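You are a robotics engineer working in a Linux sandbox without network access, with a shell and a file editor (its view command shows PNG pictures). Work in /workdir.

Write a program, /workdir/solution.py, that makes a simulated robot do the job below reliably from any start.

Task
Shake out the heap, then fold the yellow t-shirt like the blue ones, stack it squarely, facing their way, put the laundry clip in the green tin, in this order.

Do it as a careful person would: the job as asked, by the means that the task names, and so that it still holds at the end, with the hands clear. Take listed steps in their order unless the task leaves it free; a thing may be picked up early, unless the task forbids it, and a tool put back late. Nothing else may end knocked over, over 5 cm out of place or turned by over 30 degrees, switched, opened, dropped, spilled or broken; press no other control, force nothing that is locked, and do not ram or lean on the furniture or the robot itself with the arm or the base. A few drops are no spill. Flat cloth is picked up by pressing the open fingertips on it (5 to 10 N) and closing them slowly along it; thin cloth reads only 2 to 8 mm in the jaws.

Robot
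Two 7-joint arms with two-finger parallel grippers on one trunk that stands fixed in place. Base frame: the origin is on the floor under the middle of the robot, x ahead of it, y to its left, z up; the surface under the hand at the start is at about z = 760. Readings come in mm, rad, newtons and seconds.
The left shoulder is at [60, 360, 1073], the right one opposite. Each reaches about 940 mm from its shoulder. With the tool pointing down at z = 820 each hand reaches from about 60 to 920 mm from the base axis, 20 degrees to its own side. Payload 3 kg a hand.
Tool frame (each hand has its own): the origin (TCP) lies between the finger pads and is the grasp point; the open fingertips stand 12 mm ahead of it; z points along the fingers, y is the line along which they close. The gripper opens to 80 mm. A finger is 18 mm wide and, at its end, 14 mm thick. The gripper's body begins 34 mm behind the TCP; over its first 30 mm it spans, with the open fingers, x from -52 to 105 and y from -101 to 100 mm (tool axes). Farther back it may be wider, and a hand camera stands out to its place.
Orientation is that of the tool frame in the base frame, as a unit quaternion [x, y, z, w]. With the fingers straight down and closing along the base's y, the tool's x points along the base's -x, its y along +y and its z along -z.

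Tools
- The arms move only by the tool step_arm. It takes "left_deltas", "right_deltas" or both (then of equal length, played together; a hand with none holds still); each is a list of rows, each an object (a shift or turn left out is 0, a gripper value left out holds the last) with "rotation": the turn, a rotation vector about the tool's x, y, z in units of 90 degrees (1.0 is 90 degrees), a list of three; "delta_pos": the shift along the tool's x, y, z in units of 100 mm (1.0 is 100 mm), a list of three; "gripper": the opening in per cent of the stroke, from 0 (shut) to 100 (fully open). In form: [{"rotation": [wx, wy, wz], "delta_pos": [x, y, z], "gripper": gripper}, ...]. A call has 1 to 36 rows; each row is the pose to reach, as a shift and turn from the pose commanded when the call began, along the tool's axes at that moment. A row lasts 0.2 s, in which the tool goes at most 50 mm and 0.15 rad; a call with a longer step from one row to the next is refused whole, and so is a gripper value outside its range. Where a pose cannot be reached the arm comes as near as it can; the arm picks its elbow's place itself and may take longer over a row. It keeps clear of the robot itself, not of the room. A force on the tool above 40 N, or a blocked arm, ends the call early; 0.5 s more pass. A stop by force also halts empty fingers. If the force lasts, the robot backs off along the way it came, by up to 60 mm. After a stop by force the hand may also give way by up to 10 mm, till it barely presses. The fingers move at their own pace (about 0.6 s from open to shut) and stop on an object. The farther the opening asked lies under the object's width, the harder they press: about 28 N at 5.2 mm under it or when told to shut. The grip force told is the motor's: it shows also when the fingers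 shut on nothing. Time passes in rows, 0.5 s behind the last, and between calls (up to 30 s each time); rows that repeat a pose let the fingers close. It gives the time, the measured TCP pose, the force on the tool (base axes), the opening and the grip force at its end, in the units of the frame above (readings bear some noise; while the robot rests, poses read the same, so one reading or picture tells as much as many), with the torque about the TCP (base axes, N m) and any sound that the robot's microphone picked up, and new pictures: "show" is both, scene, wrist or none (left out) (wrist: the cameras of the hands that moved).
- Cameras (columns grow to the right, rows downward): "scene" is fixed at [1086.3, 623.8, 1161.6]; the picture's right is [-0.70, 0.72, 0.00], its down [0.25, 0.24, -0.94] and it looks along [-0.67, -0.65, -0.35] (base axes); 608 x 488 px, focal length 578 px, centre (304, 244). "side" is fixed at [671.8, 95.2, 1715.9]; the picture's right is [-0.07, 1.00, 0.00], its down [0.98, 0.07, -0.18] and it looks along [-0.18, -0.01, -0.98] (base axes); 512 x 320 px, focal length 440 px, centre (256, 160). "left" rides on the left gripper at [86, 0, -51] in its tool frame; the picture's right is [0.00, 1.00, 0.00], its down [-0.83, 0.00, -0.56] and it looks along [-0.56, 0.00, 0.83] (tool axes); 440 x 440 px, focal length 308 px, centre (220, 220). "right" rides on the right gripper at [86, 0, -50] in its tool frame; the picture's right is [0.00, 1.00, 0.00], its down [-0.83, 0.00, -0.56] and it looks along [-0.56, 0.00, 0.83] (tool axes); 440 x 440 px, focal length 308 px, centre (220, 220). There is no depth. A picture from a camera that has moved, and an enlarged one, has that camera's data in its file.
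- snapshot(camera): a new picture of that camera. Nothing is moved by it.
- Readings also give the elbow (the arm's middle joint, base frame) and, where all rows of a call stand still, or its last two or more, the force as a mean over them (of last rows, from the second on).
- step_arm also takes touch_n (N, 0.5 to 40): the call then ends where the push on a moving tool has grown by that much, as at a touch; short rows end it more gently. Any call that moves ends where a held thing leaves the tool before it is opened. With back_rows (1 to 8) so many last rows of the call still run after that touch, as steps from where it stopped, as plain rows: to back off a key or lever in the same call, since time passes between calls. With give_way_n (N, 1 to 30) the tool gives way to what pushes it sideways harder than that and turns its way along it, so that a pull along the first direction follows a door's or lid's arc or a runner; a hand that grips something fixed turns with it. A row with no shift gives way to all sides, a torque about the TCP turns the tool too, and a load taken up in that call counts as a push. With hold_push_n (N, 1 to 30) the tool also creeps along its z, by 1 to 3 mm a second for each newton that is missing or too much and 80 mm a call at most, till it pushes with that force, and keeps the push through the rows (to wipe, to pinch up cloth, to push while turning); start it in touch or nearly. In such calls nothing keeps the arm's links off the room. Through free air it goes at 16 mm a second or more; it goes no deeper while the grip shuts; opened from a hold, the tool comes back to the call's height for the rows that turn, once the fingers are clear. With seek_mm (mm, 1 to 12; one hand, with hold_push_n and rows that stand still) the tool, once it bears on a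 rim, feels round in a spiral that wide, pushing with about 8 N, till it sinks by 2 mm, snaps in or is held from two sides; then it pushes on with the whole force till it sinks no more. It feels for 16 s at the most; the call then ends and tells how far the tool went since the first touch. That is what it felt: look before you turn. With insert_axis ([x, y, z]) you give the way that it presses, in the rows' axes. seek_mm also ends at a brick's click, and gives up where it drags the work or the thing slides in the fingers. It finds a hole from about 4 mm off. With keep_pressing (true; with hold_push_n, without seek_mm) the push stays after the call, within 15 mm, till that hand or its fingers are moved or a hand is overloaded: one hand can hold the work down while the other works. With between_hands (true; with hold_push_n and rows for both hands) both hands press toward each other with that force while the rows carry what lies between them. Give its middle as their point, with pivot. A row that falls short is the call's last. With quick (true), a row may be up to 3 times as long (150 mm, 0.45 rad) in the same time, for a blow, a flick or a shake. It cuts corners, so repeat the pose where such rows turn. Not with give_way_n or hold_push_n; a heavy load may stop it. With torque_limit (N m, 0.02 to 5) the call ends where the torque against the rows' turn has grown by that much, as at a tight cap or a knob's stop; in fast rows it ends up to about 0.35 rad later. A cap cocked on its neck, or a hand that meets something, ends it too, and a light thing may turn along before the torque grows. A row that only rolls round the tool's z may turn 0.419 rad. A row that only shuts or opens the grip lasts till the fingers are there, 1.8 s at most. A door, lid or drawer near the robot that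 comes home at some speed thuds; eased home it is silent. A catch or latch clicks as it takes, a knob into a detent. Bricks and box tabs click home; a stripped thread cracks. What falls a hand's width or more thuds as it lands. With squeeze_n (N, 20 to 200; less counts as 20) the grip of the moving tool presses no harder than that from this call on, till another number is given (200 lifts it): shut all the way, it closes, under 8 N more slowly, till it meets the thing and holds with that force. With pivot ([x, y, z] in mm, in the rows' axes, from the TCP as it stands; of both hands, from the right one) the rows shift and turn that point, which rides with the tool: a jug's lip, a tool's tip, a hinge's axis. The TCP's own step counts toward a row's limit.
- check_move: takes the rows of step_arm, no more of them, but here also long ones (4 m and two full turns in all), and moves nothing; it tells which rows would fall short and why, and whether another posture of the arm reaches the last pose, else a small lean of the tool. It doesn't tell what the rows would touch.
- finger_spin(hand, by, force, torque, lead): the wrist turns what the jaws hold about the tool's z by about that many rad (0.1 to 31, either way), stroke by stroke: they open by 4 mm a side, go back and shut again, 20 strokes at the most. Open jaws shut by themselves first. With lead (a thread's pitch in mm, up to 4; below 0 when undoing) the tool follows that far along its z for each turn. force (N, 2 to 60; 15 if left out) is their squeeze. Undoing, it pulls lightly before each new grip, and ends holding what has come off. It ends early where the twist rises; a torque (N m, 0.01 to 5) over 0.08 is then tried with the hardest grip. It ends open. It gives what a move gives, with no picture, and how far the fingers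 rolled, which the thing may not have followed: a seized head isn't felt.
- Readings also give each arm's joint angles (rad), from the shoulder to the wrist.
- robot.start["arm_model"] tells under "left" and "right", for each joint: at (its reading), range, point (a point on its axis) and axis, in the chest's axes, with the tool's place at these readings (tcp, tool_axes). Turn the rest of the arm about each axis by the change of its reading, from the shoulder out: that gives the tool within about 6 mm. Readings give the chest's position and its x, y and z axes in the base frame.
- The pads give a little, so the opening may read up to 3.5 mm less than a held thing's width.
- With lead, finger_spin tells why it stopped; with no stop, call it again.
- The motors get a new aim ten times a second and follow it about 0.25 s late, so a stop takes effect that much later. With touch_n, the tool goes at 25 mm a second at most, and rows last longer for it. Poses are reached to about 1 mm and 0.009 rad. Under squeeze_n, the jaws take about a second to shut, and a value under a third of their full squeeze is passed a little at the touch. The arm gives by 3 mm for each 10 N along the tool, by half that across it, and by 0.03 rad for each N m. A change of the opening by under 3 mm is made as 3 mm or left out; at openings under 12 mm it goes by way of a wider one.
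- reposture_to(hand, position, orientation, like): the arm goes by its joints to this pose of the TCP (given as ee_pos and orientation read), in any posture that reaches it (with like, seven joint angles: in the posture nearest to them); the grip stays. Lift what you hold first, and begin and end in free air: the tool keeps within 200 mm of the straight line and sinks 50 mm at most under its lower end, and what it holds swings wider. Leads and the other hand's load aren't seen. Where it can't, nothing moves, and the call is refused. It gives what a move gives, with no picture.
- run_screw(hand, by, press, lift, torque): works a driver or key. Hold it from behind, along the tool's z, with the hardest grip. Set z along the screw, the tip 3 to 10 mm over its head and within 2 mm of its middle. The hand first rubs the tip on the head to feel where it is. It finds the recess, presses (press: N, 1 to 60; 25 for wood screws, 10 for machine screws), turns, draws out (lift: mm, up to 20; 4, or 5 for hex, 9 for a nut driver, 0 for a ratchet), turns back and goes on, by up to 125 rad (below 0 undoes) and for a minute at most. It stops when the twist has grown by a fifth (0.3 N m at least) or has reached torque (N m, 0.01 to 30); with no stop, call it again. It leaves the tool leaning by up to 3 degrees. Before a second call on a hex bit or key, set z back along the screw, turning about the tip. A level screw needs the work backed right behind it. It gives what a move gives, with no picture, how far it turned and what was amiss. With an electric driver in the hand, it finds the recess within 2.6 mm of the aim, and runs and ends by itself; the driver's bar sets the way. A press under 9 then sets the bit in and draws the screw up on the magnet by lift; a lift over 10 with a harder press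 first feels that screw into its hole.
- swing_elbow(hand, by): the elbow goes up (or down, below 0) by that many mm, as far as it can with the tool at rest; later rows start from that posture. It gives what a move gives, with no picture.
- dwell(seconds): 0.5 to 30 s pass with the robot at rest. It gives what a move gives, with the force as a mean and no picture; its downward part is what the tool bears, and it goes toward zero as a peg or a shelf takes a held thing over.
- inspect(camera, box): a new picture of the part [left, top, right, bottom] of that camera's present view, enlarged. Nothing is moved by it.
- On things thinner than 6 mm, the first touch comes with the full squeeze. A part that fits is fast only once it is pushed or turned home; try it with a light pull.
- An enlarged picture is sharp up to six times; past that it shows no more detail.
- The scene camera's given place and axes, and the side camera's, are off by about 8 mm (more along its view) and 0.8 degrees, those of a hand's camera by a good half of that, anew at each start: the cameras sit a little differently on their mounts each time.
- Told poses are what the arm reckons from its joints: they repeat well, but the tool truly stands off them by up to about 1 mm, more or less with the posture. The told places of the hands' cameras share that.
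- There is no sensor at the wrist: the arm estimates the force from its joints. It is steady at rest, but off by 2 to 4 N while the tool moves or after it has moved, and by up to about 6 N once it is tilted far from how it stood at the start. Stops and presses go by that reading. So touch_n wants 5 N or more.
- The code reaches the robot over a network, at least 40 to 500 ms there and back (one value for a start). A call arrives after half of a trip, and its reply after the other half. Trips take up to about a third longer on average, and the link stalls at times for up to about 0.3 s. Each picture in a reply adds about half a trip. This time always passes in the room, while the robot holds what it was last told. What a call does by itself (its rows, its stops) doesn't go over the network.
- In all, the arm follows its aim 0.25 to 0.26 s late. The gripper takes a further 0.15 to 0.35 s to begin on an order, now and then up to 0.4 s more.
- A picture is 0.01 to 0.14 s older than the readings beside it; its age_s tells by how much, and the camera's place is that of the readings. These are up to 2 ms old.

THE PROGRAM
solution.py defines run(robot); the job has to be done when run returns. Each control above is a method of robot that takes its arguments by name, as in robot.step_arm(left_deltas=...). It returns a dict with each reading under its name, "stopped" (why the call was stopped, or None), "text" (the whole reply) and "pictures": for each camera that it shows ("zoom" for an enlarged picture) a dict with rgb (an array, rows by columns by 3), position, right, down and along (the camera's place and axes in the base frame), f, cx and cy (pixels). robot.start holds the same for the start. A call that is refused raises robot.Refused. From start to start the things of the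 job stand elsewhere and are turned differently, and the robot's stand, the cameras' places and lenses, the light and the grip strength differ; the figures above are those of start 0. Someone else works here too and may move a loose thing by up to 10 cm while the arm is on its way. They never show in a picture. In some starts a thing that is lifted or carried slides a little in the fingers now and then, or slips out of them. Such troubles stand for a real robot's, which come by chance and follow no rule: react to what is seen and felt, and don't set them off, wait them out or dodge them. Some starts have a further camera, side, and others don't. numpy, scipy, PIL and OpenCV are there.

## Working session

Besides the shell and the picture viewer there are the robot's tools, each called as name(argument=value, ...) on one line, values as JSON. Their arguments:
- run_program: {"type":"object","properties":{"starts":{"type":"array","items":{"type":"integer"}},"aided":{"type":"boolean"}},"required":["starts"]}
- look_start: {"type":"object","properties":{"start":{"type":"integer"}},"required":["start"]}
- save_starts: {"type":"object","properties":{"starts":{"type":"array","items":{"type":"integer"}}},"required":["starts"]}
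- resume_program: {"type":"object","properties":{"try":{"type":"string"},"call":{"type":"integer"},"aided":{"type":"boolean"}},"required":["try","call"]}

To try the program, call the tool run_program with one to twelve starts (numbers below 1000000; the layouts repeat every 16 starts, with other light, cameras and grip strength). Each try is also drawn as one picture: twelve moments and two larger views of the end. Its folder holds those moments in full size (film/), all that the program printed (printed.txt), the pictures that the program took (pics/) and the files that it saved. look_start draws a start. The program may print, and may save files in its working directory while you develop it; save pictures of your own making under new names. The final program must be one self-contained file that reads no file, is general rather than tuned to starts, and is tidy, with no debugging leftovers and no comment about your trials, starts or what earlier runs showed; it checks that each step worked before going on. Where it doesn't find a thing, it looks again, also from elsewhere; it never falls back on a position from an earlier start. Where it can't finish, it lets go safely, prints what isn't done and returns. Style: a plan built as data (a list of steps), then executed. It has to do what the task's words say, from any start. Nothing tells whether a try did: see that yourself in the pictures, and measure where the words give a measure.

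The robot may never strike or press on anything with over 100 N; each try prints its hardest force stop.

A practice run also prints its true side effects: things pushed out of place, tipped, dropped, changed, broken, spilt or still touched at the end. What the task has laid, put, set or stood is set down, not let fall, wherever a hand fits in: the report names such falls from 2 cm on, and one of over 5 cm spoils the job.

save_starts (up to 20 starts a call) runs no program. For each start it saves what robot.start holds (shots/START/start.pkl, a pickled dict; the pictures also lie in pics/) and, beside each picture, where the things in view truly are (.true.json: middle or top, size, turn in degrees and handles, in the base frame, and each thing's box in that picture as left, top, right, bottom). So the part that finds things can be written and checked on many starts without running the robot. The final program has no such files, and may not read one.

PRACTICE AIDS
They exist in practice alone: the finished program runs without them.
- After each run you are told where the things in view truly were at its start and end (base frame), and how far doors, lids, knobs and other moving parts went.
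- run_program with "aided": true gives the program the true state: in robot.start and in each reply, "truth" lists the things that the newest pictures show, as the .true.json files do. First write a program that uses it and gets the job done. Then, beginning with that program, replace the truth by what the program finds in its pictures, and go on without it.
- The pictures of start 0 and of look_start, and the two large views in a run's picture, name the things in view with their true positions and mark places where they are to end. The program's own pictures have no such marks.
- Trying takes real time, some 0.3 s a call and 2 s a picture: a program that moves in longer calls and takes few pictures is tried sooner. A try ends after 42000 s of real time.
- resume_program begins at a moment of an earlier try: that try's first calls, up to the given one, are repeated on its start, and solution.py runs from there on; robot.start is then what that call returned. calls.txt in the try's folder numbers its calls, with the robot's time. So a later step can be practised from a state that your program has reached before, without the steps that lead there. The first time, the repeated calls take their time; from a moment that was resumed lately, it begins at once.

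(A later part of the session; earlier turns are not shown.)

View /workdir/pics/a.png

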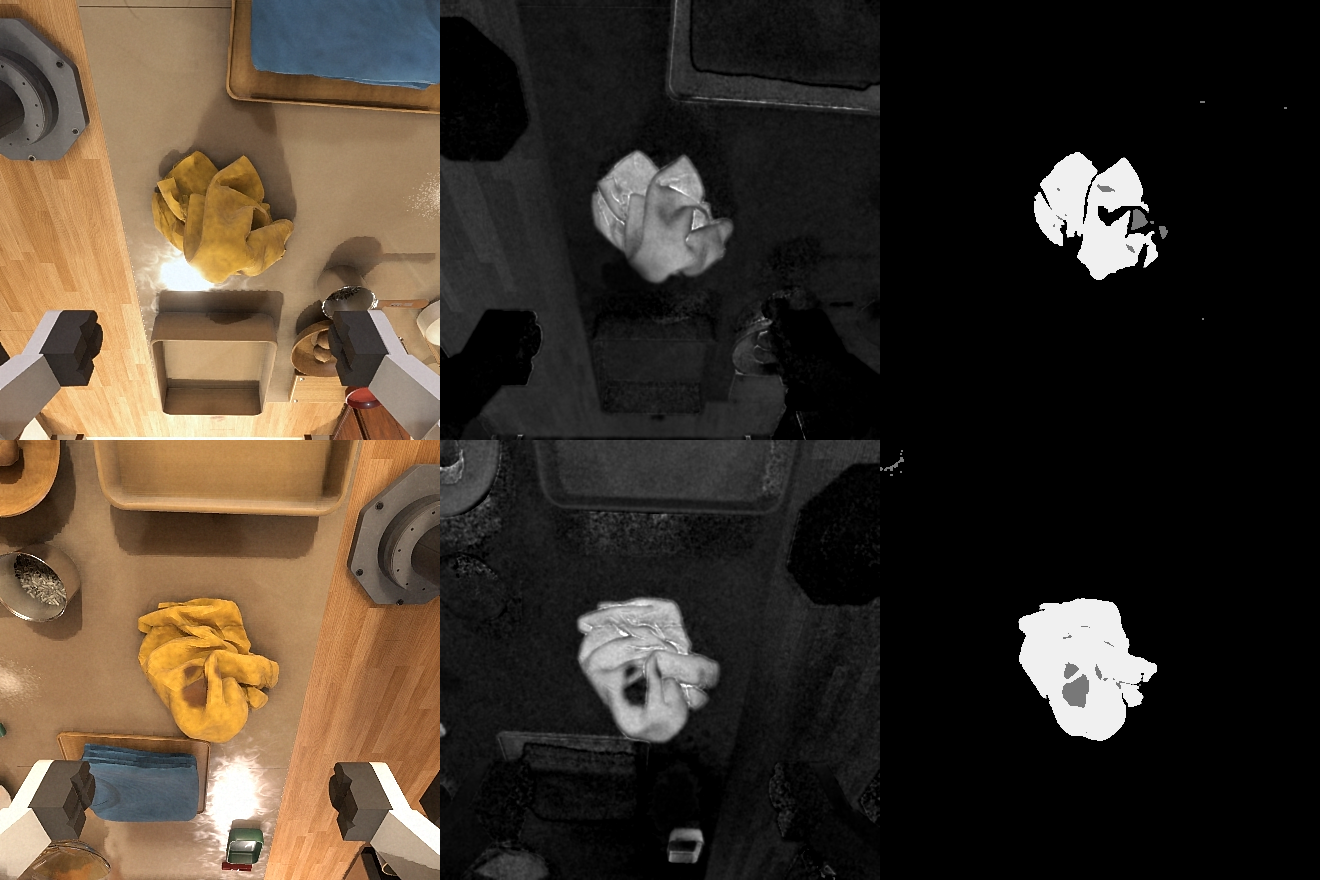

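```bash
cd /workdir && cmp solution.py dev/final_029.py && echo same && wc -l solution.py && ls
```

```text
same
1169 solution.py
__pycache__
dev
mk.sh
mont.py
pics
runs
shots
show.py
solution.py
start0
```

```bash
cd /workdir && cat dev/f2.py
```

```text
# ---------------------------------------------------------------- seeing

CELL = 2.0
TRAY_SIZE = (270, 240, 9)
PILE_SIZE = (229, 189, 46)
BASKET_SIZE = (220, 270, 60)
TIN_SIZE = (120, 80, 30)
CLIP_SIZE = (80, 22, 16)

# The shirt's own frame has its origin in the big pad of the paw print and its x axis toward the collar.
COLLAR_TIP = 203
COLLAR_WIDTH = 102
BODY_HALF_WIDTH = 158
PAW = [(0, 0, 23), (25, 40, 9), (48, 14, 9), (48, -14, 9), (25, -40, 9)]

COLOURS = {
    "yellow": lambda red, yellow: (yellow - red > 0.42) & (red > 0.03),
    "pale yellow": lambda red, yellow: yellow - red > 0.3,
    "blue": lambda red, yellow: (red < 0.0) & (yellow < 0.04),
    "green": lambda red, yellow: (red < 0.0) & (yellow > 0.08),
    "red": lambda red, yellow: (red > 0.5) & (red - yellow > 0.25),
}


def tones(picture):
    """The logs of red over green, of green over blue, and of green."""
    r, g, b = np.moveaxis(np.log(cv2.GaussianBlur(picture["rgb"].astype(np.float32), (0, 0), 0.8) + 2.0), -1, 0)
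    return r - g, g - b, g


def patches(mask, least=0):
    """The connected parts of a mask, the largest first."""
    labels, count = ndimage.label(mask)
    areas = np.bincount(labels.ravel())[1:]
    return [labels == k + 1 for k in np.argsort(-areas) if areas[k] >= least]


def coloured(picture, colour):
    return ndimage.binary_opening(COLOURS[colour](*tones(picture)[:2]), np.ones((2, 2)))


def shirt_in(picture):
    """The largest patch of yellow cloth, with its print filled in."""
    found = patches(ndimage.binary_opening(coloured(picture, "yellow"), np.ones((3, 3))), 200)
    return ndimage.binary_fill_holes(found[0]) if found else np.zeros(picture["rgb"].shape[:2], bool)


def print_spots(picture):
    """How many brown spots there are with cloth all round them."""
    red, yellow, green = tones(picture)
    cloth = yellow - red > 0.32
    count = 0
    for spot in patches(ndimage.binary_opening((yellow - red < 0.24) & (red > 0.3), iterations=2), 60):
        ring = ndimage.binary_dilation(spot, iterations=10) & ~ndimage.binary_dilation(spot, iterations=5)
        inside = not (spot[[0, -1]].any() or spot[:, [0, -1]].any())
        count += inside and cloth[ring].mean() > 0.8 and np.median(green[spot]) < np.median(green[ring]) - 0.3
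    return count


class Map:
    """A top view of part of the table: rows run along x, columns along y."""

    def __init__(self, centre, half_x, half_y):
        self.corner = np.array([centre[0] - half_x, centre[1] - half_y], float)
        steps = [np.arange(0, 2 * half, CELL) for half in (half_x, half_y)]
        self.xy = self.corner + np.stack(np.meshgrid(*steps, indexing="ij"), -1)

    def pixels(self, picture, z):
        ray = np.dstack([self.xy, np.full(self.xy.shape[:2], z)]) - picture["position"]
        depth = np.maximum(ray @ picture["along"], 1.0)
        return [(picture[centre] - 0.5 + picture["f"] * (ray @ picture[axis]) / depth).astype(np.float32)
                for centre, axis in (("cx", "right"), ("cy", "down"))]

    def lay(self, picture, image, z):
        """An image from the picture's camera, as it would lie on the plane at height z; 0 out of view."""
        return cv2.remap(image.astype(np.float32), *self.pixels(picture, z), cv2.INTER_LINEAR)

    def seen(self, picture, z):
        return self.lay(picture, np.ones(picture["rgb"].shape[:2]), z) > 0.99

    def at(self, values, points):
        cells = np.rint((np.asarray(points)[..., :2] - self.corner) / CELL).astype(int)
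        return values[tuple(np.moveaxis(np.clip(cells, 0, np.array(values.shape) - 1), -1, 0))]

    def fit(self, values, pattern, yaws, near, within):
        """The place where a pattern matches the values best, and the mean value that it finds there."""
        weights = pattern.weights
        far = np.linalg.norm(self.xy - np.asarray(near)[:2], axis=2) > within
        best = (-np.inf, None)
        for yaw in yaws:
            turn = cv2.getRotationMatrix2D((len(weights) // 2,) * 2, float(yaw), 1.0)
            kernel = cv2.warpAffine(weights, turn, weights.shape)
            match = cv2.filter2D(values.astype(np.float32), -1, kernel, borderType=cv2.BORDER_CONSTANT)
            match[far] = -np.inf
            cell = np.unravel_index(np.argmax(match), match.shape)
            if match[cell] > best[0]:
                best = (float(match[cell]), Place(level(self.xy[cell]), float(yaw)))
        return best[1], best[0] / np.abs(weights).sum()


class Pattern:
    """Weights that are positive just inside an outline and negative just outside it."""

    def __init__(self, radius):
        steps = np.arange(-int(radius / CELL), int(radius / CELL) + 1) * CELL
        self.xy = np.stack(np.meshgrid(steps, steps, indexing="ij"), -1)
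        self.weights = np.zeros(self.xy.shape[:2], np.float32)

    def edges(self, corners, width):
        """Adds a line through corners that run clockwise round the thing, seen from above."""
        for a, b in zip(np.array(corners, float), np.array(corners[1:], float)):
            way = unit(b - a)
            along, inward = (self.xy - a) @ way, (self.xy - a) @ [way[1], -way[0]]
            band = (along >= 0) & (along < np.linalg.norm(b - a))
            fade = np.clip(1.5 - 1.5 * np.abs(inward) / width, 0, 1)
            self.weights += band * np.clip(inward / CELL, -1, 1) * fade
        return self

    def spots(self, spots, weight):
        """Adds round holes (x, y, radius), each of the same weight."""
        for x, y, radius in spots:
            distance = np.linalg.norm(self.xy - [x, y], axis=2)
            hole, ring = distance < radius - 2, np.abs(distance - radius - 5) < 3
            self.weights += weight * (ring / ring.sum() - hole / hole.sum())
        return self


def rectangle(size, width):
    x, y = size[0] / 2, size[1] / 2
    return Pattern(np.hypot(x, y) + 2 * width).edges([(x, y), (x, -y), (-x, -y), (-x, y), (x, y)], width)


def find_coloured(picture, near, colour, size, slack):
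    """A patch of this colour and of about this size, with its x axis along its length."""
    area = Map(near, 260, 330)
    top = TABLE + size[2]
    seen = ndimage.binary_erosion(area.seen(picture, top), iterations=2)
    mask = ndimage.binary_closing(area.lay(picture, coloured(picture, colour), top) > 0.5, iterations=3)
    for patch in patches(mask, 0.3 * size[0] * size[1] / CELL ** 2):
        centre, sides, angle = cv2.minAreaRect(area.xy[patch].astype(np.float32))
        if seen[patch].all() and np.abs(np.sort(sides)[::-1] - size[:2]).max() < slack:
            return Place(level(centre), nearest(angle + 90 * (sides[1] > sides[0]), -45))
    return None


def find_clip(picture, near):
    return find_coloured(picture, near, "red", CLIP_SIZE, 22)


def find_tin(picture, near):
    return find_coloured(picture, near, "green", TIN_SIZE, 28)


def find_pile(picture, near):
    return find_coloured(picture, near, "blue", PILE_SIZE, 50)


def find_tray(picture, near, table_edge):
    """The tray is of a warmer brown than the table; the blue shirts count as part of it, its near end the most."""
    red, yellow, _ = tones(picture)
    area = Map(near, 300, 300)
    top = TABLE + TRAY_SIZE[2]
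    blue = area.lay(picture, ndimage.binary_dilation(coloured(picture, "blue"), iterations=3), top) > 0.5
    shirt = area.lay(picture, ndimage.binary_dilation(shirt_in(picture), iterations=6), top) > 0.5
    open_view = area.seen(picture, top) & (area.xy[..., 0] > table_edge + 2) & ~shirt
    warmth = area.lay(picture, red + yellow, top)
    warmth = np.clip((warmth - np.percentile(warmth[open_view & ~blue], 35)) / 0.2 - 1, -1, 1)
    values = np.where(blue, 1, warmth) * open_view
    outline = rectangle(TRAY_SIZE, 8)
    outline.weights[outline.xy[..., 0] > -50] *= 0.3
    place, score = area.fit(values, outline, np.arange(-40, 41, 4), near, 130)
    place, score = area.fit(values, outline, place.yaw + np.arange(-3, 3.1, 0.75), place.centre, 20)
    note('tray score',round(score,2))  #dbg
    return place if score > 0.25 else None


def find_basket(picture, near):
    """The basket's rim is brighter and warmer than what lies round it."""
    area = Map(near, 260, 330)
    top = TABLE + BASKET_SIZE[2]
    image = sum(tones(picture))
    values = area.lay(picture, image - np.median(image), top)
    place, score = area.fit(values, rectangle(BASKET_SIZE, 7), np.arange(-14, 15, 2), near, 150)
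    note('basket score',round(score,3))  #dbg
    return place if score > 0.04 else None


def find_table_edge(picture):
    """The x of the table's front edge, where the warm brown of the floor ends."""
    area = Map(picture["position"] + 104 * X, 100, 200)
    red, yellow, _ = tones(picture)
    profile = np.median(area.lay(picture, red + yellow, TABLE), axis=1)
    drop = profile[:-4] - profile[4:]
    return float(area.xy[2 + np.argmax(drop), 0, 0]) if drop.max() > 0.08 else None


def hangs_across(pictures, start, end):
    """Whether sloping cloth, which looks paler than flat cloth, covers a line on the table."""
    area = Map(start, 20, apart(start, end) + 20)
    cloth = np.max([area.lay(p, coloured(p, "pale yellow"), TABLE + 4) for p in pictures], axis=0) > 0.5
    return area.at(cloth, np.linspace(start, end, 40)).mean() > 0.75


class Cloth:
    """The shirt on the plane at height z, where all the pictures agree on it."""

    def __init__(self, pictures, centre, z, table_edge, least=2000):
        self.map = area = Map(centre, 300, 340)
        views = [np.where(area.seen(p, z), area.lay(p, shirt_in(p), z), np.nan) for p in pictures]
        self.mask = np.fmin.reduce(views) > 0.5
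        self.points = area.xy[self.mask]
        if len(self.points) < least:
            raise Trouble("the shirt is not in view")
        self.on_table = area.xy[..., 0] > table_edge + 4
        plain = np.mean([area.lay(p, coloured(p, "yellow"), z) for p in pictures], axis=0) * self.mask
        self.values = (2 * plain - 1) * self.on_table

    def share(self, start, end):
        """How much of a line lies on the cloth."""
        return self.map.at(self.mask, np.linspace(start, end, 40)).mean()

    def extent(self, start, way):
        """How far the cloth goes on from a point."""
        steps = np.arange(0, 330, CELL)
        return float(steps[np.argmin(self.map.at(self.mask, start + steps[:, None] * way))])

    def tip(self, yaw):
        """The point that lies farthest this way."""
        return self.points[np.argmax(self.points @ heading(yaw)[:2])]

    def is_square(self, place):
        """Whether the outline is a rectangle in line with the place, with no dent but at the collar and the print."""
        corners = cv2.convexHull(np.argwhere(self.mask)[:, ::-1].astype(np.int32))
        hull = cv2.fillConvexPoly(np.zeros(self.mask.shape, np.uint8), corners, 1)
        ahead, left = np.moveaxis(place.local(self.map.xy), -1, 0)
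        dent = CELL * ndimage.distance_transform_edt(hull)[~self.mask & (np.abs(left) > 45) & (ahead < 60)].max()
        note('dent', dent, 'fill %.3f' % (hull.sum() * 4 / np.ptp(place.bounds(self.points), axis=0).prod()))  #dbg
        return dent < 15 and hull.sum() * CELL ** 2 > 0.98 * np.ptp(place.bounds(self.points), axis=0).prod()

    def outer_tips(self):
        """The two points that lie farthest apart across the table, by the hand on whose side they are."""
        yaw = max(range(50, 131, 5), key=lambda yaw: np.ptp(self.points @ heading(yaw)[:2]))
        return {"left": self.tip(yaw), "right": self.tip(yaw + 180)}

    def hold_near(self, tip, yaw, gap, margin, hand_fits):
        """The place nearest to a tip, turned by about this yaw, where both fingers land well on the cloth."""
        inside = ndimage.distance_transform_edt(self.mask & self.on_table) * CELL
        spots = self.map.xy[inside > 0]
        best = (np.inf, None)
        for turn in range(-40, 41, 10) if len(spots) else ():
            finger = heading(yaw + turn + 90)[:2] * (gap / 2 + 7)
            room = np.minimum(self.map.at(inside, spots + finger), self.map.at(inside, spots - finger))
            cost = np.linalg.norm(spots - tip, axis=1) + 6 * np.maximum(0, margin - room) + 0.15 * abs(turn)
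            on_table = self.map.at(self.on_table, spots + finger) & self.map.at(self.on_table, spots - finger)
            cost[~(on_table & hand_fits(spots, yaw + turn))] = np.inf
            if cost.min() < best[0]:
                best = (cost.min(), Place(level(spots[np.argmin(cost)]), yaw + turn))
        if best[1] is None:
            raise Trouble("the shirt is out of reach")
        return best[1]

    def hem(self):
        """The middle of a straight near edge as wide as the body, with x into the cloth, and its length."""
        yaw = 0.0
        near = self.points[self.points[:, 0] < self.points[:, 0].min() + 130]
        for _ in range(2):
            left, right = (level(near[np.argmax(near @ heading(yaw + 135 * side)[:2])]) for side in (1, -1))
            yaw = bearing(left - right) - 90
        hem, half = Place((left + right) / 2, yaw), apart(left, right) / 2
        straight = self.share(hem.at(22, half - 20), hem.at(22, 20 - half)) > 0.9 and \
            self.share(hem.at(-28, half), hem.at(-28, -half)) < 0.1
        note('hem',hem,half*2,straight)  #dbg
        return (hem, 2 * half) if straight and 137 < half < 169 and abs(yaw) < 30 else None

    def face(self, yaws, least):
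        """The shirt's own frame, if the print shows and the collar points about one of these ways."""
        paw = Pattern(70).spots(PAW, 1.0)
        place, score = self.map.fit(self.values, paw, [yaw + turn for yaw in yaws for turn in range(-30, 31, 5)],
                                    self.points.mean(0), 220)
        note('paw',place,round(score,2))  #dbg
        if score < least:
            return None
        body = Pattern(265).spots(PAW, 200.0)
        body.edges([(-190, BODY_HALF_WIDTH), (10, BODY_HALF_WIDTH)], 14)
        body.edges([(10, -BODY_HALF_WIDTH), (-190, -BODY_HALF_WIDTH)], 14)
        place = self.map.fit(self.values, body, place.yaw + np.arange(-5, 5.1), place.centre, 5)[0]
        for turn in (0, -6, 6, -12, 12):
            collar = self.collar(Place(place.centre, place.yaw + turn))
            if collar is not None:
                return Place(place.centre, nearest(bearing(collar - place.centre), place.yaw))
        return place

    def collar(self, shirt):
        """The middle between the two points of the collar, if they stand out."""
        ahead, left = shirt.local(self.points).T
        offsets = [np.abs(left - side * COLLAR_WIDTH / 2) for side in (1, -1)]
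        tips = [self.points[np.argmax(ahead - 0.1 * offset - 1000 * (offset > 24))] for offset in offsets]
        middle = level(np.mean(tips, axis=0))
        fits = abs(apart(*tips) - COLLAR_WIDTH) < 16 and abs(apart(middle, shirt.centre) - COLLAR_TIP) < 20
        note('collar',middle,apart(*tips),apart(middle, shirt.centre),fits)  #dbg
        return middle if fits else None
```

```bash
cd /workdir && cat dev/f3.py
```

```text
# ---------------------------------------------------------------- the job

SIZES = {"clip": CLIP_SIZE, "tin": TIN_SIZE, "pile": PILE_SIZE, "tray": TRAY_SIZE}
SEARCH_SPOTS = [(760, 330), (760, 560), (760, 100), (760, -130), (700, 760)]
FARTHEST_PINCH = 800
FARTHEST_DOCK = 305
SHAKES = 6
CROSS_FOLD = 21
PACKET_HALF_WIDTH = 82
COLLAR_HOLD = 144
PILE_TOP = TABLE + PILE_SIZE[2]
TRAIL = [(-46, 313), (28, 229), (60, 200), (73, 167)]
PATS = [(-88, -45), (-88, 40), (0, 55), (0, -55)]


class Job:
    def __init__(self, robot):
        self.arms = Arms(robot)
        self.camera_error = np.zeros(2)
        self.places = {}
        self.home = {}
        self.edge = self.dock = self.fold_line = self.shirt = self.pile_edges = None

    @property
    def rim(self):
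        """The y of the basket's left rim."""
        return self.places["basket"].at(0, BASKET_SIZE[1] / 2)[1]

    @property
    def lane(self):
        """The y of the middle of the free table between the basket and the tray."""
        left = self.places["tray"].at(-TRAY_SIZE[0] / 2, -TRAY_SIZE[1] / 2)[1]
        return max((self.rim + left) / 2, left - 225)

    # Looking

    def picture(self, hand):
        picture = dict(self.arms.view(hand))
        if hand == "left":
            picture["position"] = picture["position"] - self.arms.axes(hand)[:, :2] @ self.camera_error
        return picture

    def clear(self, hands=HANDS):
        """A waypoint that takes the hands straight up, above all things on the table."""
        return {hand: to(level(self.arms.aim[hand], max(self.arms.aim[hand][2], TABLE + 150))) for hand in hands}

    def take_pictures(self, poses):
        self.arms.play(self.clear(poses), poses, PAUSE, step=90, turn=0.3, quick=True, show="wrist")
        self.arms.unwind()

    def look(self, hand, p, yaw=0.0, pitch=0.0):
        """A picture with the hand at this pose; the other hand makes room."""
        other = OTHER[hand]
        aside = p[1] - SIDE[hand] * max(400, SIDE[hand] * (p[1] - self.arms.aim[other][1]))
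        self.take_pictures({hand: to(p, yaw, pitch, 0, 80), other: to([560, aside, 1100], 0, 0, 0, 80)})
        return self.picture(hand)

    def peer(self, spot, height, yaw=0.0, hand="left"):
        """A slanting picture with the spot in its middle."""
        return self.look(hand, level(spot, TABLE + height) - heading(yaw) * (0.68 * height - 52), yaw)

    def view_pile(self):
        """A picture from straight above the pile."""
        mark('overlook')  #dbg
        return self.look("left", self.places["tray"].at(0, 0, PILE_TOP + 340) - tool_axes(-90, -34) @ CAMERA, -90, -34)

    def find(self, name, picture, near):
        if name == "tray":
            return find_tray(picture, near, self.edge)
        return {"clip": find_clip, "tin": find_tin, "pile": find_pile}[name](picture, near)

    def search(self, name):
        """Looks along the table from high up till the thing shows, and notes what else is in view."""
        last = [self.places[name].centre] if name in self.places else []
        for spot in last + SEARCH_SPOTS:
            picture = self.peer(spot, 360)
            self.edge = self.edge or find_table_edge(picture)
            wanted = {"clip", "tin", "pile"} - set(self.places) | {name}
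            found = {thing: self.find(thing, picture, spot) for thing in wanted}
            self.places.update({thing: place for thing, place in found.items() if place})
            if found[name]:
                return
        raise Trouble(f"the {name} is not in view")

    def locate(self, name, yaw=0.0):
        """Where the thing is now, from a close look."""
        for attempt in range(3):
            if attempt or name not in self.places:
                self.search(name)
            last = self.places[name]
            spot = last.at(-100) if name == "tray" else last.centre
            place = self.find(name, self.peer(spot, 200 + SIZES[name][2], yaw), last.centre)
            if place:
                self.places[name] = place
                compare(self, name, place)  #dbg
                return place
        raise Trouble(f"the {name} is not in view")

    def view_shirt(self, cameras=("left",), z=TABLE + 4, free=HANDS):
        """Looks at the shirt from above; a hand that is not free holds on."""
        mark('look')  #dbg
        poses = pair(level(self.shirt, 1080), 330, grip=80)
        self.take_pictures({hand: poses[hand] for hand in free})
        cloth = Cloth([self.picture(hand) for hand in cameras], self.shirt, z, self.edge)
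        self.shirt = cloth.points.mean(0)
        return cloth

    def find_shirt(self):
        for spot in [(760, 0), (760, -300), (760, 300)]:
            area = Map(spot, 260, 330)
            picture = self.peer(spot, 360, hand="right")
            cloth = area.lay(picture, shirt_in(picture), TABLE + 40) > 0.5
            if cloth.sum() * CELL ** 2 > 12000:
                return area.xy[cloth].mean(0)
        raise Trouble("the shirt is not in view")

    def basket_near(self, spot):
        """Where the basket stands; if none shows from two heights, it counts as standing out of the way."""
        for height in (400, 330):
            basket = find_basket(self.peer(spot, height, hand="right"), spot)
            if basket:
                return basket
        return Place(level(spot) - 300 * Y, 0.0)

    def calibrate(self):
        """Looks at the tin from two sides, which tells how far the left camera sits off its told place."""
        for _ in range(2):
            (first, a), (second, b) = [(self.locate("tin", yaw).centre[:2], self.arms.axes("left")[:2, :2])
                                       for yaw in (0, -90)]
            error = np.linalg.solve(a - b, first - second)
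            note('camera error', error.round(1))  #dbg
            if np.linalg.norm(error) < 20:
                self.camera_error += error
                return

    def survey(self):
        self.shirt = self.find_shirt()
        self.places["basket"] = self.basket_near(self.shirt - [10, 340])
        compare(self, 'basket', self.places["basket"])  #dbg
        self.search("pile")
        if self.edge is None:
            raise Trouble("the table's edge is not in view")
        self.calibrate()
        self.places["tray"] = self.places["pile"]
        self.home["tray"] = self.locate("tray")
        self.fold_line = max(self.rim + 32, -125)
        self.dock = Place(np.array([self.edge + 132, self.fold_line + 380, 0]), 10.0)
        note('edge', self.edge, 'rim', self.rim, 'fold', self.fold_line, 'shirt', self.shirt)  #dbg

    # The clip, the tin and the tray

    def carry_clip(self, goal, floor):
        """Takes the clip and sets it down at the goal, on a floor this far above the table."""
        arms = self.arms
        clip = self.locate("clip")
        yaw = nearest(clip.yaw, -45)
        mark('over clip')  #dbg
        arms.fly({"left": to(clip.at(0, 0, TABLE + 110), yaw, grip=50)}, PAUSE, show="wrist")
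        seen = find_clip(self.picture("left"), clip.centre)
        if not seen or apart(seen.centre, clip.centre) > 12:
            raise Trouble("the clip has moved")
        arms.go({"left": to(seen.at(0, 0, TABLE + 36))}, step=40)
        arms.go({"left": to(seen.at(0, 0, TABLE + 17))}, step=10, touch_n=10)
        mark('clip')  #dbg
        arms.go({"left": to(grip=0)})
        if not 10 < arms.opening("left") < 28:
            raise Trouble("the clip is not in the fingers")
        arms.go({"left": to(seen.at(0, 0, TABLE + 62))},
                {"left": to(goal.at(0, 0, TABLE + 62), nearest(goal.yaw, -45))})
        arms.play({"left": to(goal.at(0, 0, TABLE + 18 + floor))}, step=10, touch_n=10)
        if arms.opening("left") < 10:
            raise Trouble("the clip has slipped out")
        arms.go({"left": to(grip=30)}, {"left": to(goal.at(0, 0, TABLE + 110))})
        self.places["clip"] = goal

    def shift_tin(self, goal):
        """Draws the tin along the table by its end wall, with the fingers inside it."""
        for _ in range(4):
            tin = self.locate("tin", -90)
            self.home.setdefault("tin", tin)
            if apart(tin.centre, goal.centre) < 20:
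                return
            end = np.sign(tin.local(goal.centre)[0])
            aim = Place(goal.centre, nearest(goal.yaw, tin.yaw))
            mark('tin')  #dbg
            self.arms.fly({"left": to(tin.at(20 * end, 0, TABLE + 90), tin.yaw, grip=22)},
                          paced({"left": to(tin.at(20 * end, 0, TABLE + 24))}, 25),
                          paced({"left": to(aim.at(45 * end, 0, TABLE + 24), aim.yaw)}, 20),
                          {"left": to(aim.at(35 * end, 0, TABLE + 26))}, {"left": to(aim.at(35 * end, 0, TABLE + 90))})
            self.places["tin"] = aim
        raise Trouble("the tin does not go where it should")

    def pull_tray(self, tray, goal):
        """Hooks both fingertips behind the tray's near rim, toward the side that it is to go to, and draws it."""
        arms = self.arms
        back, left = tray.local(goal.centre) * [-1, 1]
        left = np.clip(130 * left / max(back, 1), -48, 48)

        def at(place, ahead, height):
            return {"left": to(place.at(ahead, left, TABLE + height), place.yaw, 20, 0, 80)}

        arms.fly(at(tray, -180, 130), paced(at(tray, -156, 66), 40))
        arms.go(paced(at(tray, -143, 32), 18), at(tray, -113, 28), PAUSE, at(tray, -122, 28), step=12)
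        mark('hooked!')  #dbg
        arms.play(at(tray, -122, 20.5), step=5, touch_n=8)
        if arms.position("left")[2] < TABLE + 23:
            mark('slid!')  #dbg
            arms.go(at(goal, -122, 20.5), step=15)
            tray = goal
        arms.go(at(tray, -121, 32), at(tray, -160, 110))
        return tray

    def push_tray(self, tray, distance, yaw):
        """Pushes the tray ahead with both fingertips against the lowest shirt, turning it to the yaw on the way."""
        goal = Place(tray.centre + distance * heading((tray.yaw + yaw) / 2), yaw)
        left = np.clip(-170 * (yaw - tray.yaw) / distance, -35, 35)

        def at(place, ahead, height):
            return {"left": to(place.at(ahead, left, TABLE + height), place.yaw, 26, 0, 80)}

        self.arms.fly(at(tray, -180, 130), paced(at(tray, -156, 66), 40))
        mark('pushed!')  #dbg
        self.arms.go(paced(at(tray, -143, 32), 18), at(tray, -121, 28), at(tray, -115, 24), at(goal, -109, 24), step=15)
        self.arms.go(at(goal, -121, 32), at(goal, -160, 110))
        return goal

    def slide_tray(self, goal, slack):
        """Pushes or pulls the tray till it stands at the goal; a way to the side takes a pull and a push."""
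        for _ in range(6):
            tray = self.locate("tray")
            ahead, left = (goal.centre - tray.centre)[:2]
            if np.hypot(ahead, left) < slack and abs(tray.yaw - goal.yaw) < 0.6 * slack:
                return
            nearer = goal.centre - X * max(0, ahead + 0.7 * abs(left))
            if ahead > max(abs(left), 5):
                self.places["tray"] = self.push_tray(tray, ahead, goal.yaw)
            elif nearer[0] < self.dock.centre[0] - 12:
                self.places["tray"] = self.push_tray(tray, abs(left) + 10, goal.yaw)
            else:
                self.places["tray"] = self.pull_tray(tray, Place(nearer, goal.yaw))
        raise Trouble("the tray does not go where it should")

    def make_room(self):
        """Moves the tin out of the tray's way."""
        tin = self.places["tin"]
        free = max(self.dock.centre[1] + 260, self.home["tray"].centre[1] + 185)
        if tin.centre[1] < free:
            self.shift_tin(Place(np.array([tin.centre[0], free + 20, 0]), tin.yaw))

    def set_clip_aside(self):
        self.carry_clip(Place(np.array([self.edge + 90, self.places["tin"].centre[1] + 130, 0]), 0.0), 0)

    def widen_lane(self):
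        """Has the tray stand back from the shirt's room, and farther to the left than at first if need be."""
        goal = self.home["tray"]
        if goal.centre[1] < self.dock.centre[1] - 5:
            goal = Place(self.dock.centre + [63, 25, 0], 5.0)
        if apart(self.places["tray"].centre, goal.centre) > 10:
            self.slide_tray(goal, 30)

    def fetch_tray(self):
        self.slide_tray(self.dock, 18)

    def return_tray(self):
        home = self.home["tray"]
        self.slide_tray(Place(home.centre - 6 * X, home.yaw), 24)
        report(self)  #dbg

    def return_tin(self):
        if "tin" in self.home:
            self.shift_tin(self.home["tin"])

    def stow_clip(self):
        self.carry_clip(self.locate("tin", -90), 5)
        tin = self.locate("tin", -90)
        clip = find_clip(self.picture("left"), tin.centre)
        if not clip or not tin.covers(clip.centre, TIN_SIZE, -12):
            raise Trouble("the clip is not in the tin")

    # The shirt

    def camera_pitch(self, place, pitch):
        """The pitch, lessened till the camera of a hand that pinches here clears the basket and the pile."""
        while pitch > -12:
            corners = place.at(0, 0, TABLE + 14) + CAMERA_CORNERS @ tool_axes(place.yaw, pitch).T
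            if not any((self.places[name].covers(corners, size, margin) & (corners[:, 2] < TABLE + size[2] + 3)).any()
                       for name, size, margin in (("basket", BASKET_SIZE, 10), ("tray", PILE_SIZE, 2))):
                break
            pitch -= 1
        return pitch

    def off_basket(self, spots, yaw, margin=0):
        return keeps_off(spots, yaw, self.places["basket"], BASKET_SIZE, margin)

    def hand_fits(self, spots, yaw):
        """Whether a hand at these spots is well clear of the basket, the tray and the things at the back."""
        off_tray = ~self.places["tray"].covers(spots, TRAY_SIZE, 14)
        return self.off_basket(spots, yaw, 11) & off_tray & (spots[..., 0] < FARTHEST_PINCH)

    def crowding(self, spot, yaw):
        """How far the right hand has to move in from this spot to keep off the basket."""
        for shift in range(0, 50, 2):
            if self.off_basket(spot + shift * heading(yaw), yaw):
                return shift
        raise Trouble("the shirt lies too near the basket")

    def pinch(self, holds, gap, force=7, pitch=(0, 0), feel=4, floor=TABLE):
        """Presses the open fingertips on the cloth, feeling the last of the way, and closes them along it.

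        A hand that gets nothing tries again, wider and harder.
        """
        if max(hold.centre[0] for hold in holds.values()) > FARTHEST_PINCH + 15:
            raise Trouble("the shirt is out of reach")
        pitches = {hand: self.camera_pitch(hold, wish) for (hand, hold), wish in zip(holds.items(), pitch)}
        note('pinch', holds, pitches)  #dbg

        def short_by(distance):
            return {hand: to(hold.at(0, 0, floor + 15) - distance * tool_axes(hold.yaw, pitches[hand])[:, 2],
                             hold.yaw, pitches[hand], 0, gap) for hand, hold in holds.items()}

        mark('over')  #dbg
< truncated lines 324-367 >
...at(520, 1170, 378), step=15, touch_n=7)
        self.check_hold()
        span = arms.span() - 14 * taut
        arms.go(at(520, 1170, span))
        self.shake((40, 0, -70), 3)
        mark('trail!')  #dbg
        arms.go(paced(at(self.edge - 58, 960, span), 80), at(680, 880, span), at(self.edge + 212, 900, span),
                step=55, quick=True, show="wrist")
        self.shirt = np.array([670, self.lane])
        cloth = Cloth([self.picture(hand) for hand in HANDS], self.shirt, TABLE + 4, self.edge, least=0)
        arms.go(at(self.edge + 252, 822, min(span, 250)))
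        return cloth.tip(180)[1] - self.lane if len(cloth.points) else 0.0

    def take_tail(self, hand, cloth):
        """Pinches the nearest tip of the shirt with one hand, beside the other that holds on."""
        holder = self.arms.aim[OTHER[hand]]

        def fits(spots, yaw):
            way = spots - holder[:2]
            beside = (np.linalg.norm(way, axis=1) > 175) & (SIDE[hand] * way[:, 1] > 100)
            return beside & self.hand_fits(spots, yaw) & keeps_off(spots, yaw, Place(holder, holder[3]), BODY_SIZE, 45)

        hold = cloth.hold_near(cloth.tip(180 - 20 * SIDE[hand]), -90 * SIDE[hand], 40, 7, fits)
        self.pinch({hand: hold}, 40, pitch=[10], feel=10)

    def shake_out(self):
        """Shakes the shirt by two of its tips and trails it onto the table, till its hem lies flat and nearest.

        That takes a hold by both sleeves. With any other hold a free tip hangs lowest, and the hand on its side
        changes over to it. No hand does so three times running, since the other one's hold may be the bad one.
        """
        cloth = self.view_shirt(HANDS)
        holds = {hand: cloth.hold_near(tip, -90 * SIDE[hand], 40, 7, self.hand_fits)
                 for hand, tip in cloth.outer_tips().items()}
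        if apart(holds["left"].centre, holds["right"].centre) < 125:
            self.pinch({"left": holds["left"]}, 40, pitch=[10], feel=28)
            self.lay_down(["left"])
            raise Trouble("the heap is too small for both hands")
        self.pinch(holds, 40, pitch=(10, 10), feel=28)
        hand, run_length = "right", 0
        for _ in range(SHAKES):
            change = SIDE[hand] * self.shake_and_trail() < 25 or run_length == 2
            hand, run_length = (OTHER[hand], 1) if change else (hand, run_length + 1)
            self.arms.release([hand])
            cloth = self.view_shirt([hand], free=[hand])
            if cloth.hem():
                self.arms.release([OTHER[hand]])
                return
            note('STEP shake again', hand)  #dbg
            self.take_tail(hand, cloth)
        raise Trouble("the hem does not come to lie flat")

    def spread(self):
        """Hangs the shirt by the corners of its hem and lays it out toward the side that brings its front up."""
        arms = self.arms
        found = self.view_shirt().hem()
        if not found:
            raise Trouble("the hem does not lie flat")
        hem, width = found
        inset = max(32, self.edge + 36 - hem.centre[0])
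        reach = {hand: width / 2 - 18 for hand in HANDS}
        while self.places["tray"].covers(hem.at(inset + 32, reach["left"]), TRAY_SIZE, 16):
            reach["left"] -= 4
        reach["right"] -= self.crowding(hem.at(inset, -reach["right"]), hem.yaw + 90)
        span = min(sum(reach.values()) - 5, 258)

        def at(x, z):
            return pair([x, self.lane, z], span)

        self.pinch_across(Place(hem.at(inset), hem.yaw), reach)
        mark('hang')  #dbg
        arms.fly(arms.shifted(100 * Z), at(620, 1100), at(500, 1210), step=70)
        self.shake((40, 0, -60), 2)
        mark('trail!')  #dbg
        arms.go(paced(at(self.edge - 58, 990), 80), at(680, 915), at(765, 920), step=55, quick=True, show="wrist")
        self.check_hold()
        pictures = [self.picture(hand) for hand in HANDS]
        if sum(map(print_spots, pictures)) >= 3:
            mark('forward!')  #dbg
            arms.go(at(808, 895), at(815, 815))
        elif not hangs_across(pictures, (self.edge + 25, self.lane - 110), (self.edge + 25, self.lane + 110)):
            raise Trouble("the shirt does not hang by its hem")
        else:
            mark('lifted!')  #dbg
            arms.fly(at(780, 1060), at(862, 1185), PAUSE, step=60)
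            mark('draped!')  #dbg
            arms.go(at(862, 1150), at(460, 800))
        self.shirt = np.array([690, self.lane])
        arms.release(["left"])
        if not self.view_shirt(free=["left"]).face((0, 180), 0.75):
            raise Trouble("the shirt does not lie face up")
        arms.release(["right"])

    def fold_across(self):
        """Lifts the shirt by a ridge across its waist, turns it and lays it down with the collar to the left."""
        arms, cloth = self.arms, self.view_shirt()
        shirt = cloth.face((0, 180), 0.75)
        if not shirt:
            raise Trouble("the shirt's front does not show")
        waist = Place(shirt.at(-CROSS_FOLD), nearest(shirt.yaw, 0))
        reach = {hand: cloth.extent(waist.centre, heading(waist.yaw + 90 * SIDE[hand])) - 26 for hand in HANDS}
        note('shirt', shirt, reach)  #dbg
        if not all(105 < r < 165 for r in reach.values()):
            raise Trouble("the shirt does not lie flat")
        reach = {hand: min(r, 136) for hand, r in reach.items()}
        reach["right"] -= self.crowding(waist.at(0, -reach["right"]), waist.yaw + 90)
        self.pinch_across(waist, reach)
        span = sum(reach.values())
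        sense = -1 if np.cos(np.radians(shirt.yaw)) > 0 else 1
        x = self.edge + 102 + sense * (reach["left"] - reach["right"]) / 2

        def at(y, z, share=1.0, lean=1.0):
            pitch, tilt = (0, share * (20 - 5 * lean)), np.array([20, -30]) * min(1, 1.5 * share) * lean
            return pair([x, y, z], span, 90 * sense * share, pitch[::sense], tilt[::sense])

        mark('hang')  #dbg
        arms.fly(arms.shifted(50 * Z), at(self.lane, 1060, 0), step=55)
        self.shake((0, 0, -40), 1)
        start = self.fold_line + 240
        mark('turned!')  #dbg
        arms.go(*[at(self.lane + (start - self.lane) * k, 1060 - 55 * k, k) for k in (0.25, 0.5, 0.75, 1)], step=40)
        self.check_hold()
        mark('folded!')  #dbg
        arms.go(at(self.fold_line + 135, 900, lean=0.8), at(self.fold_line + 50, 825, lean=0.25),
                paced(at(self.fold_line + 8, 796, lean=0.0), 25), step=40)
        arms.release(gap=40, lift=130)
        self.part()
        self.shirt = np.array([self.edge + 127, self.fold_line + 110])
        shirt = self.view_shirt(z=TABLE + 7).face([90], 0.45)
        if not shirt:
            raise Trouble("the folded shirt's front does not show")
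        left_hold = shirt.at(COLLAR_HOLD, -PACKET_HALF_WIDTH)[1]
        self.dock.centre[1] = np.clip(FARTHEST_DOCK, left_hold + 208, left_hold + 218)

    def part(self):
        """Takes the hands away from each other, each to its own side."""
        self.arms.fly({hand: to(aim[:3] + 170 * SIDE[hand] * Y + 60 * Z) for hand, aim in self.arms.aim.items()})

    def measure_pile(self):
        """Notes where the pile's edges are; if it does not show from above, it is looked for from the side."""
        picture = self.view_pile()
        pile = find_pile(picture, self.places["tray"].centre)
        if not pile:
            pile = self.locate("pile")
            picture = self.picture("left")
        area = Map(pile.centre, 160, 160)
        self.pile_edges = pile.bounds(area.xy[area.lay(picture, coloured(picture, "blue"), PILE_TOP - 11) > 0.5])
        self.places["pile"] = pile
        return pile

    def fold_onto_pile(self):
        """Lifts the shirt by a ridge along one side of the collar, and lays it to and fro on the pile."""
        pile = self.measure_pile()
        compare(self, 'pile', pile)  #dbg
        arms, cloth = self.arms, self.view_shirt(z=TABLE + 7)
        shirt = cloth.face([90], 0.45)
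        if not shirt:
            raise Trouble("the shirt's front does not show")
        fold = 60 - cloth.extent(shirt.at(60, -PACKET_HALF_WIDTH), -heading(shirt.yaw))
        note('half', shirt, fold)  #dbg
        along = {"left": COLLAR_HOLD, "right": min(fold + 20, 0)}
        along["right"] += self.crowding(shirt.at(along["right"], -PACKET_HALF_WIDTH), shirt.yaw)
        self.pinch({hand: Place(shirt.at(along[hand], -PACKET_HALF_WIDTH), shirt.yaw - 90 - 90 * SIDE[hand])
                    for hand in HANDS}, 60, 10, pitch=(15, 8), feel=10)
        span = along["left"] - along["right"]
        ahead = (sum(along.values()) - COLLAR_TIP - fold) / 2 - 5
        start = level(shirt.at(80), 1165)

        def over(lead, left, height, tilt=(12, -42), skew=0):
            return pair(pile.at(ahead + lead, left, PILE_TOP + height), span, 90 - pile.yaw - skew, (10, 24), tilt)

        def turning(k):
            return pair(start + k * (pile.at(ahead, -80, 1165) - start), span, (90 - pile.yaw) * k,
                        (15 - 5 * k, 15 + 9 * k), np.array([12, -42]) * min(1, 1.5 * k))

        mark('hang')  #dbg
        arms.go(arms.shifted(40 * Z), turning(0))
        self.shake((0, 0, -40), 1)
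        mark('turned!')  #dbg
        arms.go(*[turning(k) for k in (0.25, 0.5, 0.75, 1)], PAUSE, step=35)
        self.check_hold()
        mark('apex!')  #dbg
        if not arms.play(*[over(11, left, height, skew=8) for left, height in TRAIL], step=30) and arms.now["stopped"]:
            raise Trouble(arms.now["stopped"])
        mark('laid!')  #dbg
        arms.go(over(9, 56, 135, skew=7), over(2, -43, 60, (5, -35), 4), paced(over(0, -59, 28, (0, -30), 4), 15),
                step=30)
        mark('released!')  #dbg
        arms.go({hand: to(grip=30) for hand in HANDS},
                paced(over(0, -75, 50, (0, -30), 4), 14), over(0, -93, 130, (0, -30), 4))
        self.part()
        self.shirt = pile.centre[:2]
        self.check_stack()

    def check_stack(self):
        """The shirt has to be as large as the pile and square, with its front up and its collar over theirs."""
        pile = self.places["pile"]
        cloth = Cloth([self.view_pile()], pile.centre, PILE_TOP + 16, self.edge)
        off = pile.bounds(cloth.points) - self.pile_edges
        flush = max(np.abs(off).max(), np.abs(off[1] - off[0]).max()) < 25
        shirt = cloth.face([pile.yaw], 0.4)
        facing = shirt and abs(shirt.yaw - pile.yaw) < 15 and abs(pile.local(shirt.at(100))[1]) < 25
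        note('stack', off.ravel(), 'size', off[1]-off[0], shirt and (pile.local(shirt.at(100)), round(shirt.yaw - pile.yaw)))  #dbg
        report(self)  #dbg
        if not (cloth.is_square(pile) and flush and facing):
            raise Trouble("the shirt does not lie squarely on the pile")

    def pat_stack(self):
        """Presses the folds of the stacked shirt flat with the fingertips."""
        pile = self.places["pile"]

        def at(spot, height):
            return {"left": to(pile.at(*spot, PILE_TOP + height), pile.yaw, 0, 0, 30)}

        for spot in PATS:
            self.arms.fly(at(spot, 100), paced(at(spot, 62), 20))
            self.arms.play(at(spot, 25), step=10, touch_n=12)
            self.arms.go(at(spot, 95))
        self.check_stack()

    def clear_pile(self):
        """Takes a shirt that lies badly on the pile off it again."""
        pile = self.places["tray"]
        if pile.covers(self.shirt, TRAY_SIZE):
            cloth = Cloth([self.view_pile()], pile.centre, PILE_TOP + 22, self.edge)
            hold = cloth.hold_near(pile.at(50, -55)[:2], -90, 60, 20, self.off_basket)
            self.pinch({"left": hold}, 60, pitch=[10], feel=45, floor=PILE_TOP)
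            self.lay_down(["left"])

    def lay_down(self, holding):
        """Lowers the shirt onto the free table; a single hand draws it out toward its own side."""
        arms = self.arms
        side = sum(SIDE[hand] for hand in holding)
        span = 330 if side else 170
        high = pair([610, self.lane - 260 * side, 1200], span)
        low = pair([785, self.lane - 60 * side, TABLE + 70], span)
        arms.play({hand: to(level(aim, max(aim[2], 1200))) for hand, aim in arms.aim.items()})
        arms.play(high, {hand: low[hand] for hand in holding})
        arms.play({hand: to(grip=45) for hand in HANDS}, self.clear())
        self.shirt = np.array([690, self.lane])

    def recover(self):
        """Lays down what the hands hold aloft, opens them a little and takes them up."""
        arms = self.arms
        holding = [hand for hand, aim in arms.aim.items()
                   if 0.8 < arms.opening(hand) < 14 and (aim[2] > TABLE + 70 or aim[0] < self.edge)]
        if holding:
            self.lay_down(holding)
        arms.play({hand: to(grip=max(30, arms.opening(hand))) for hand in HANDS}, self.clear())


Step = namedtuple("Step", "name action tries back_to else_to", defaults=(3, None, None))

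PLAN = [
    Step("find the things", Job.survey),
    Step("make room for the tray", Job.make_room, else_to="set the clip aside"),
    Step("set the clip aside", Job.set_clip_aside, else_to="clear the pile"),
    Step("clear the pile", Job.clear_pile, else_to="slide the pile back"),
    Step("make room for the shirt", Job.widen_lane, else_to="slide the pile back"),
    Step("shake out the heap", Job.shake_out, 8, else_to="slide the pile back"),
    Step("spread the shirt face up", Job.spread, 6, "shake out the heap", "slide the pile back"),
    Step("fold the shirt across", Job.fold_across, 4, "shake out the heap", "slide the pile back"),
    Step("bring the pile near", Job.fetch_tray, else_to="slide the pile back"),
    Step("fold the shirt onto the pile", Job.fold_onto_pile, 3, "clear the pile", "slide the pile back"),
    Step("pat the shirt flat", Job.pat_stack, 2, "clear the pile", "slide the pile back"),
    Step("slide the pile back", Job.return_tray, else_to="put the tin back"),
    Step("put the tin back", Job.return_tin, else_to="put the clip in the tin"),
    Step("put the clip in the tin", Job.stow_clip),
]


def run(robot):
    """Carries out the plan. A step that fails is tried again from back_to; one that is given up leads to else_to."""
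    job = Job(robot)
    setup(job)  #dbg
    names = [step.name for step in PLAN]
    failures = dict.fromkeys(names, 0)
    index = 0
    while index < len(PLAN):
        step = PLAN[index]
        note('STEP', step.name)  #dbg
        try:
            step.action(job)
            index += 1
        except (Trouble, robot.Refused) as trouble:
            note('TROUBLE', trouble)  #dbg
            with suppress(robot.Refused):
                job.recover()
            failures[step.name] += 1
            if failures[step.name] < step.tries:
                index = names.index(step.back_to or step.name)
            else:
                onward = names.index(step.else_to) if step.else_to else len(PLAN)
                print(f"Not done: {', '.join(names[index:onward])} ({trouble})")
                index = onward
```

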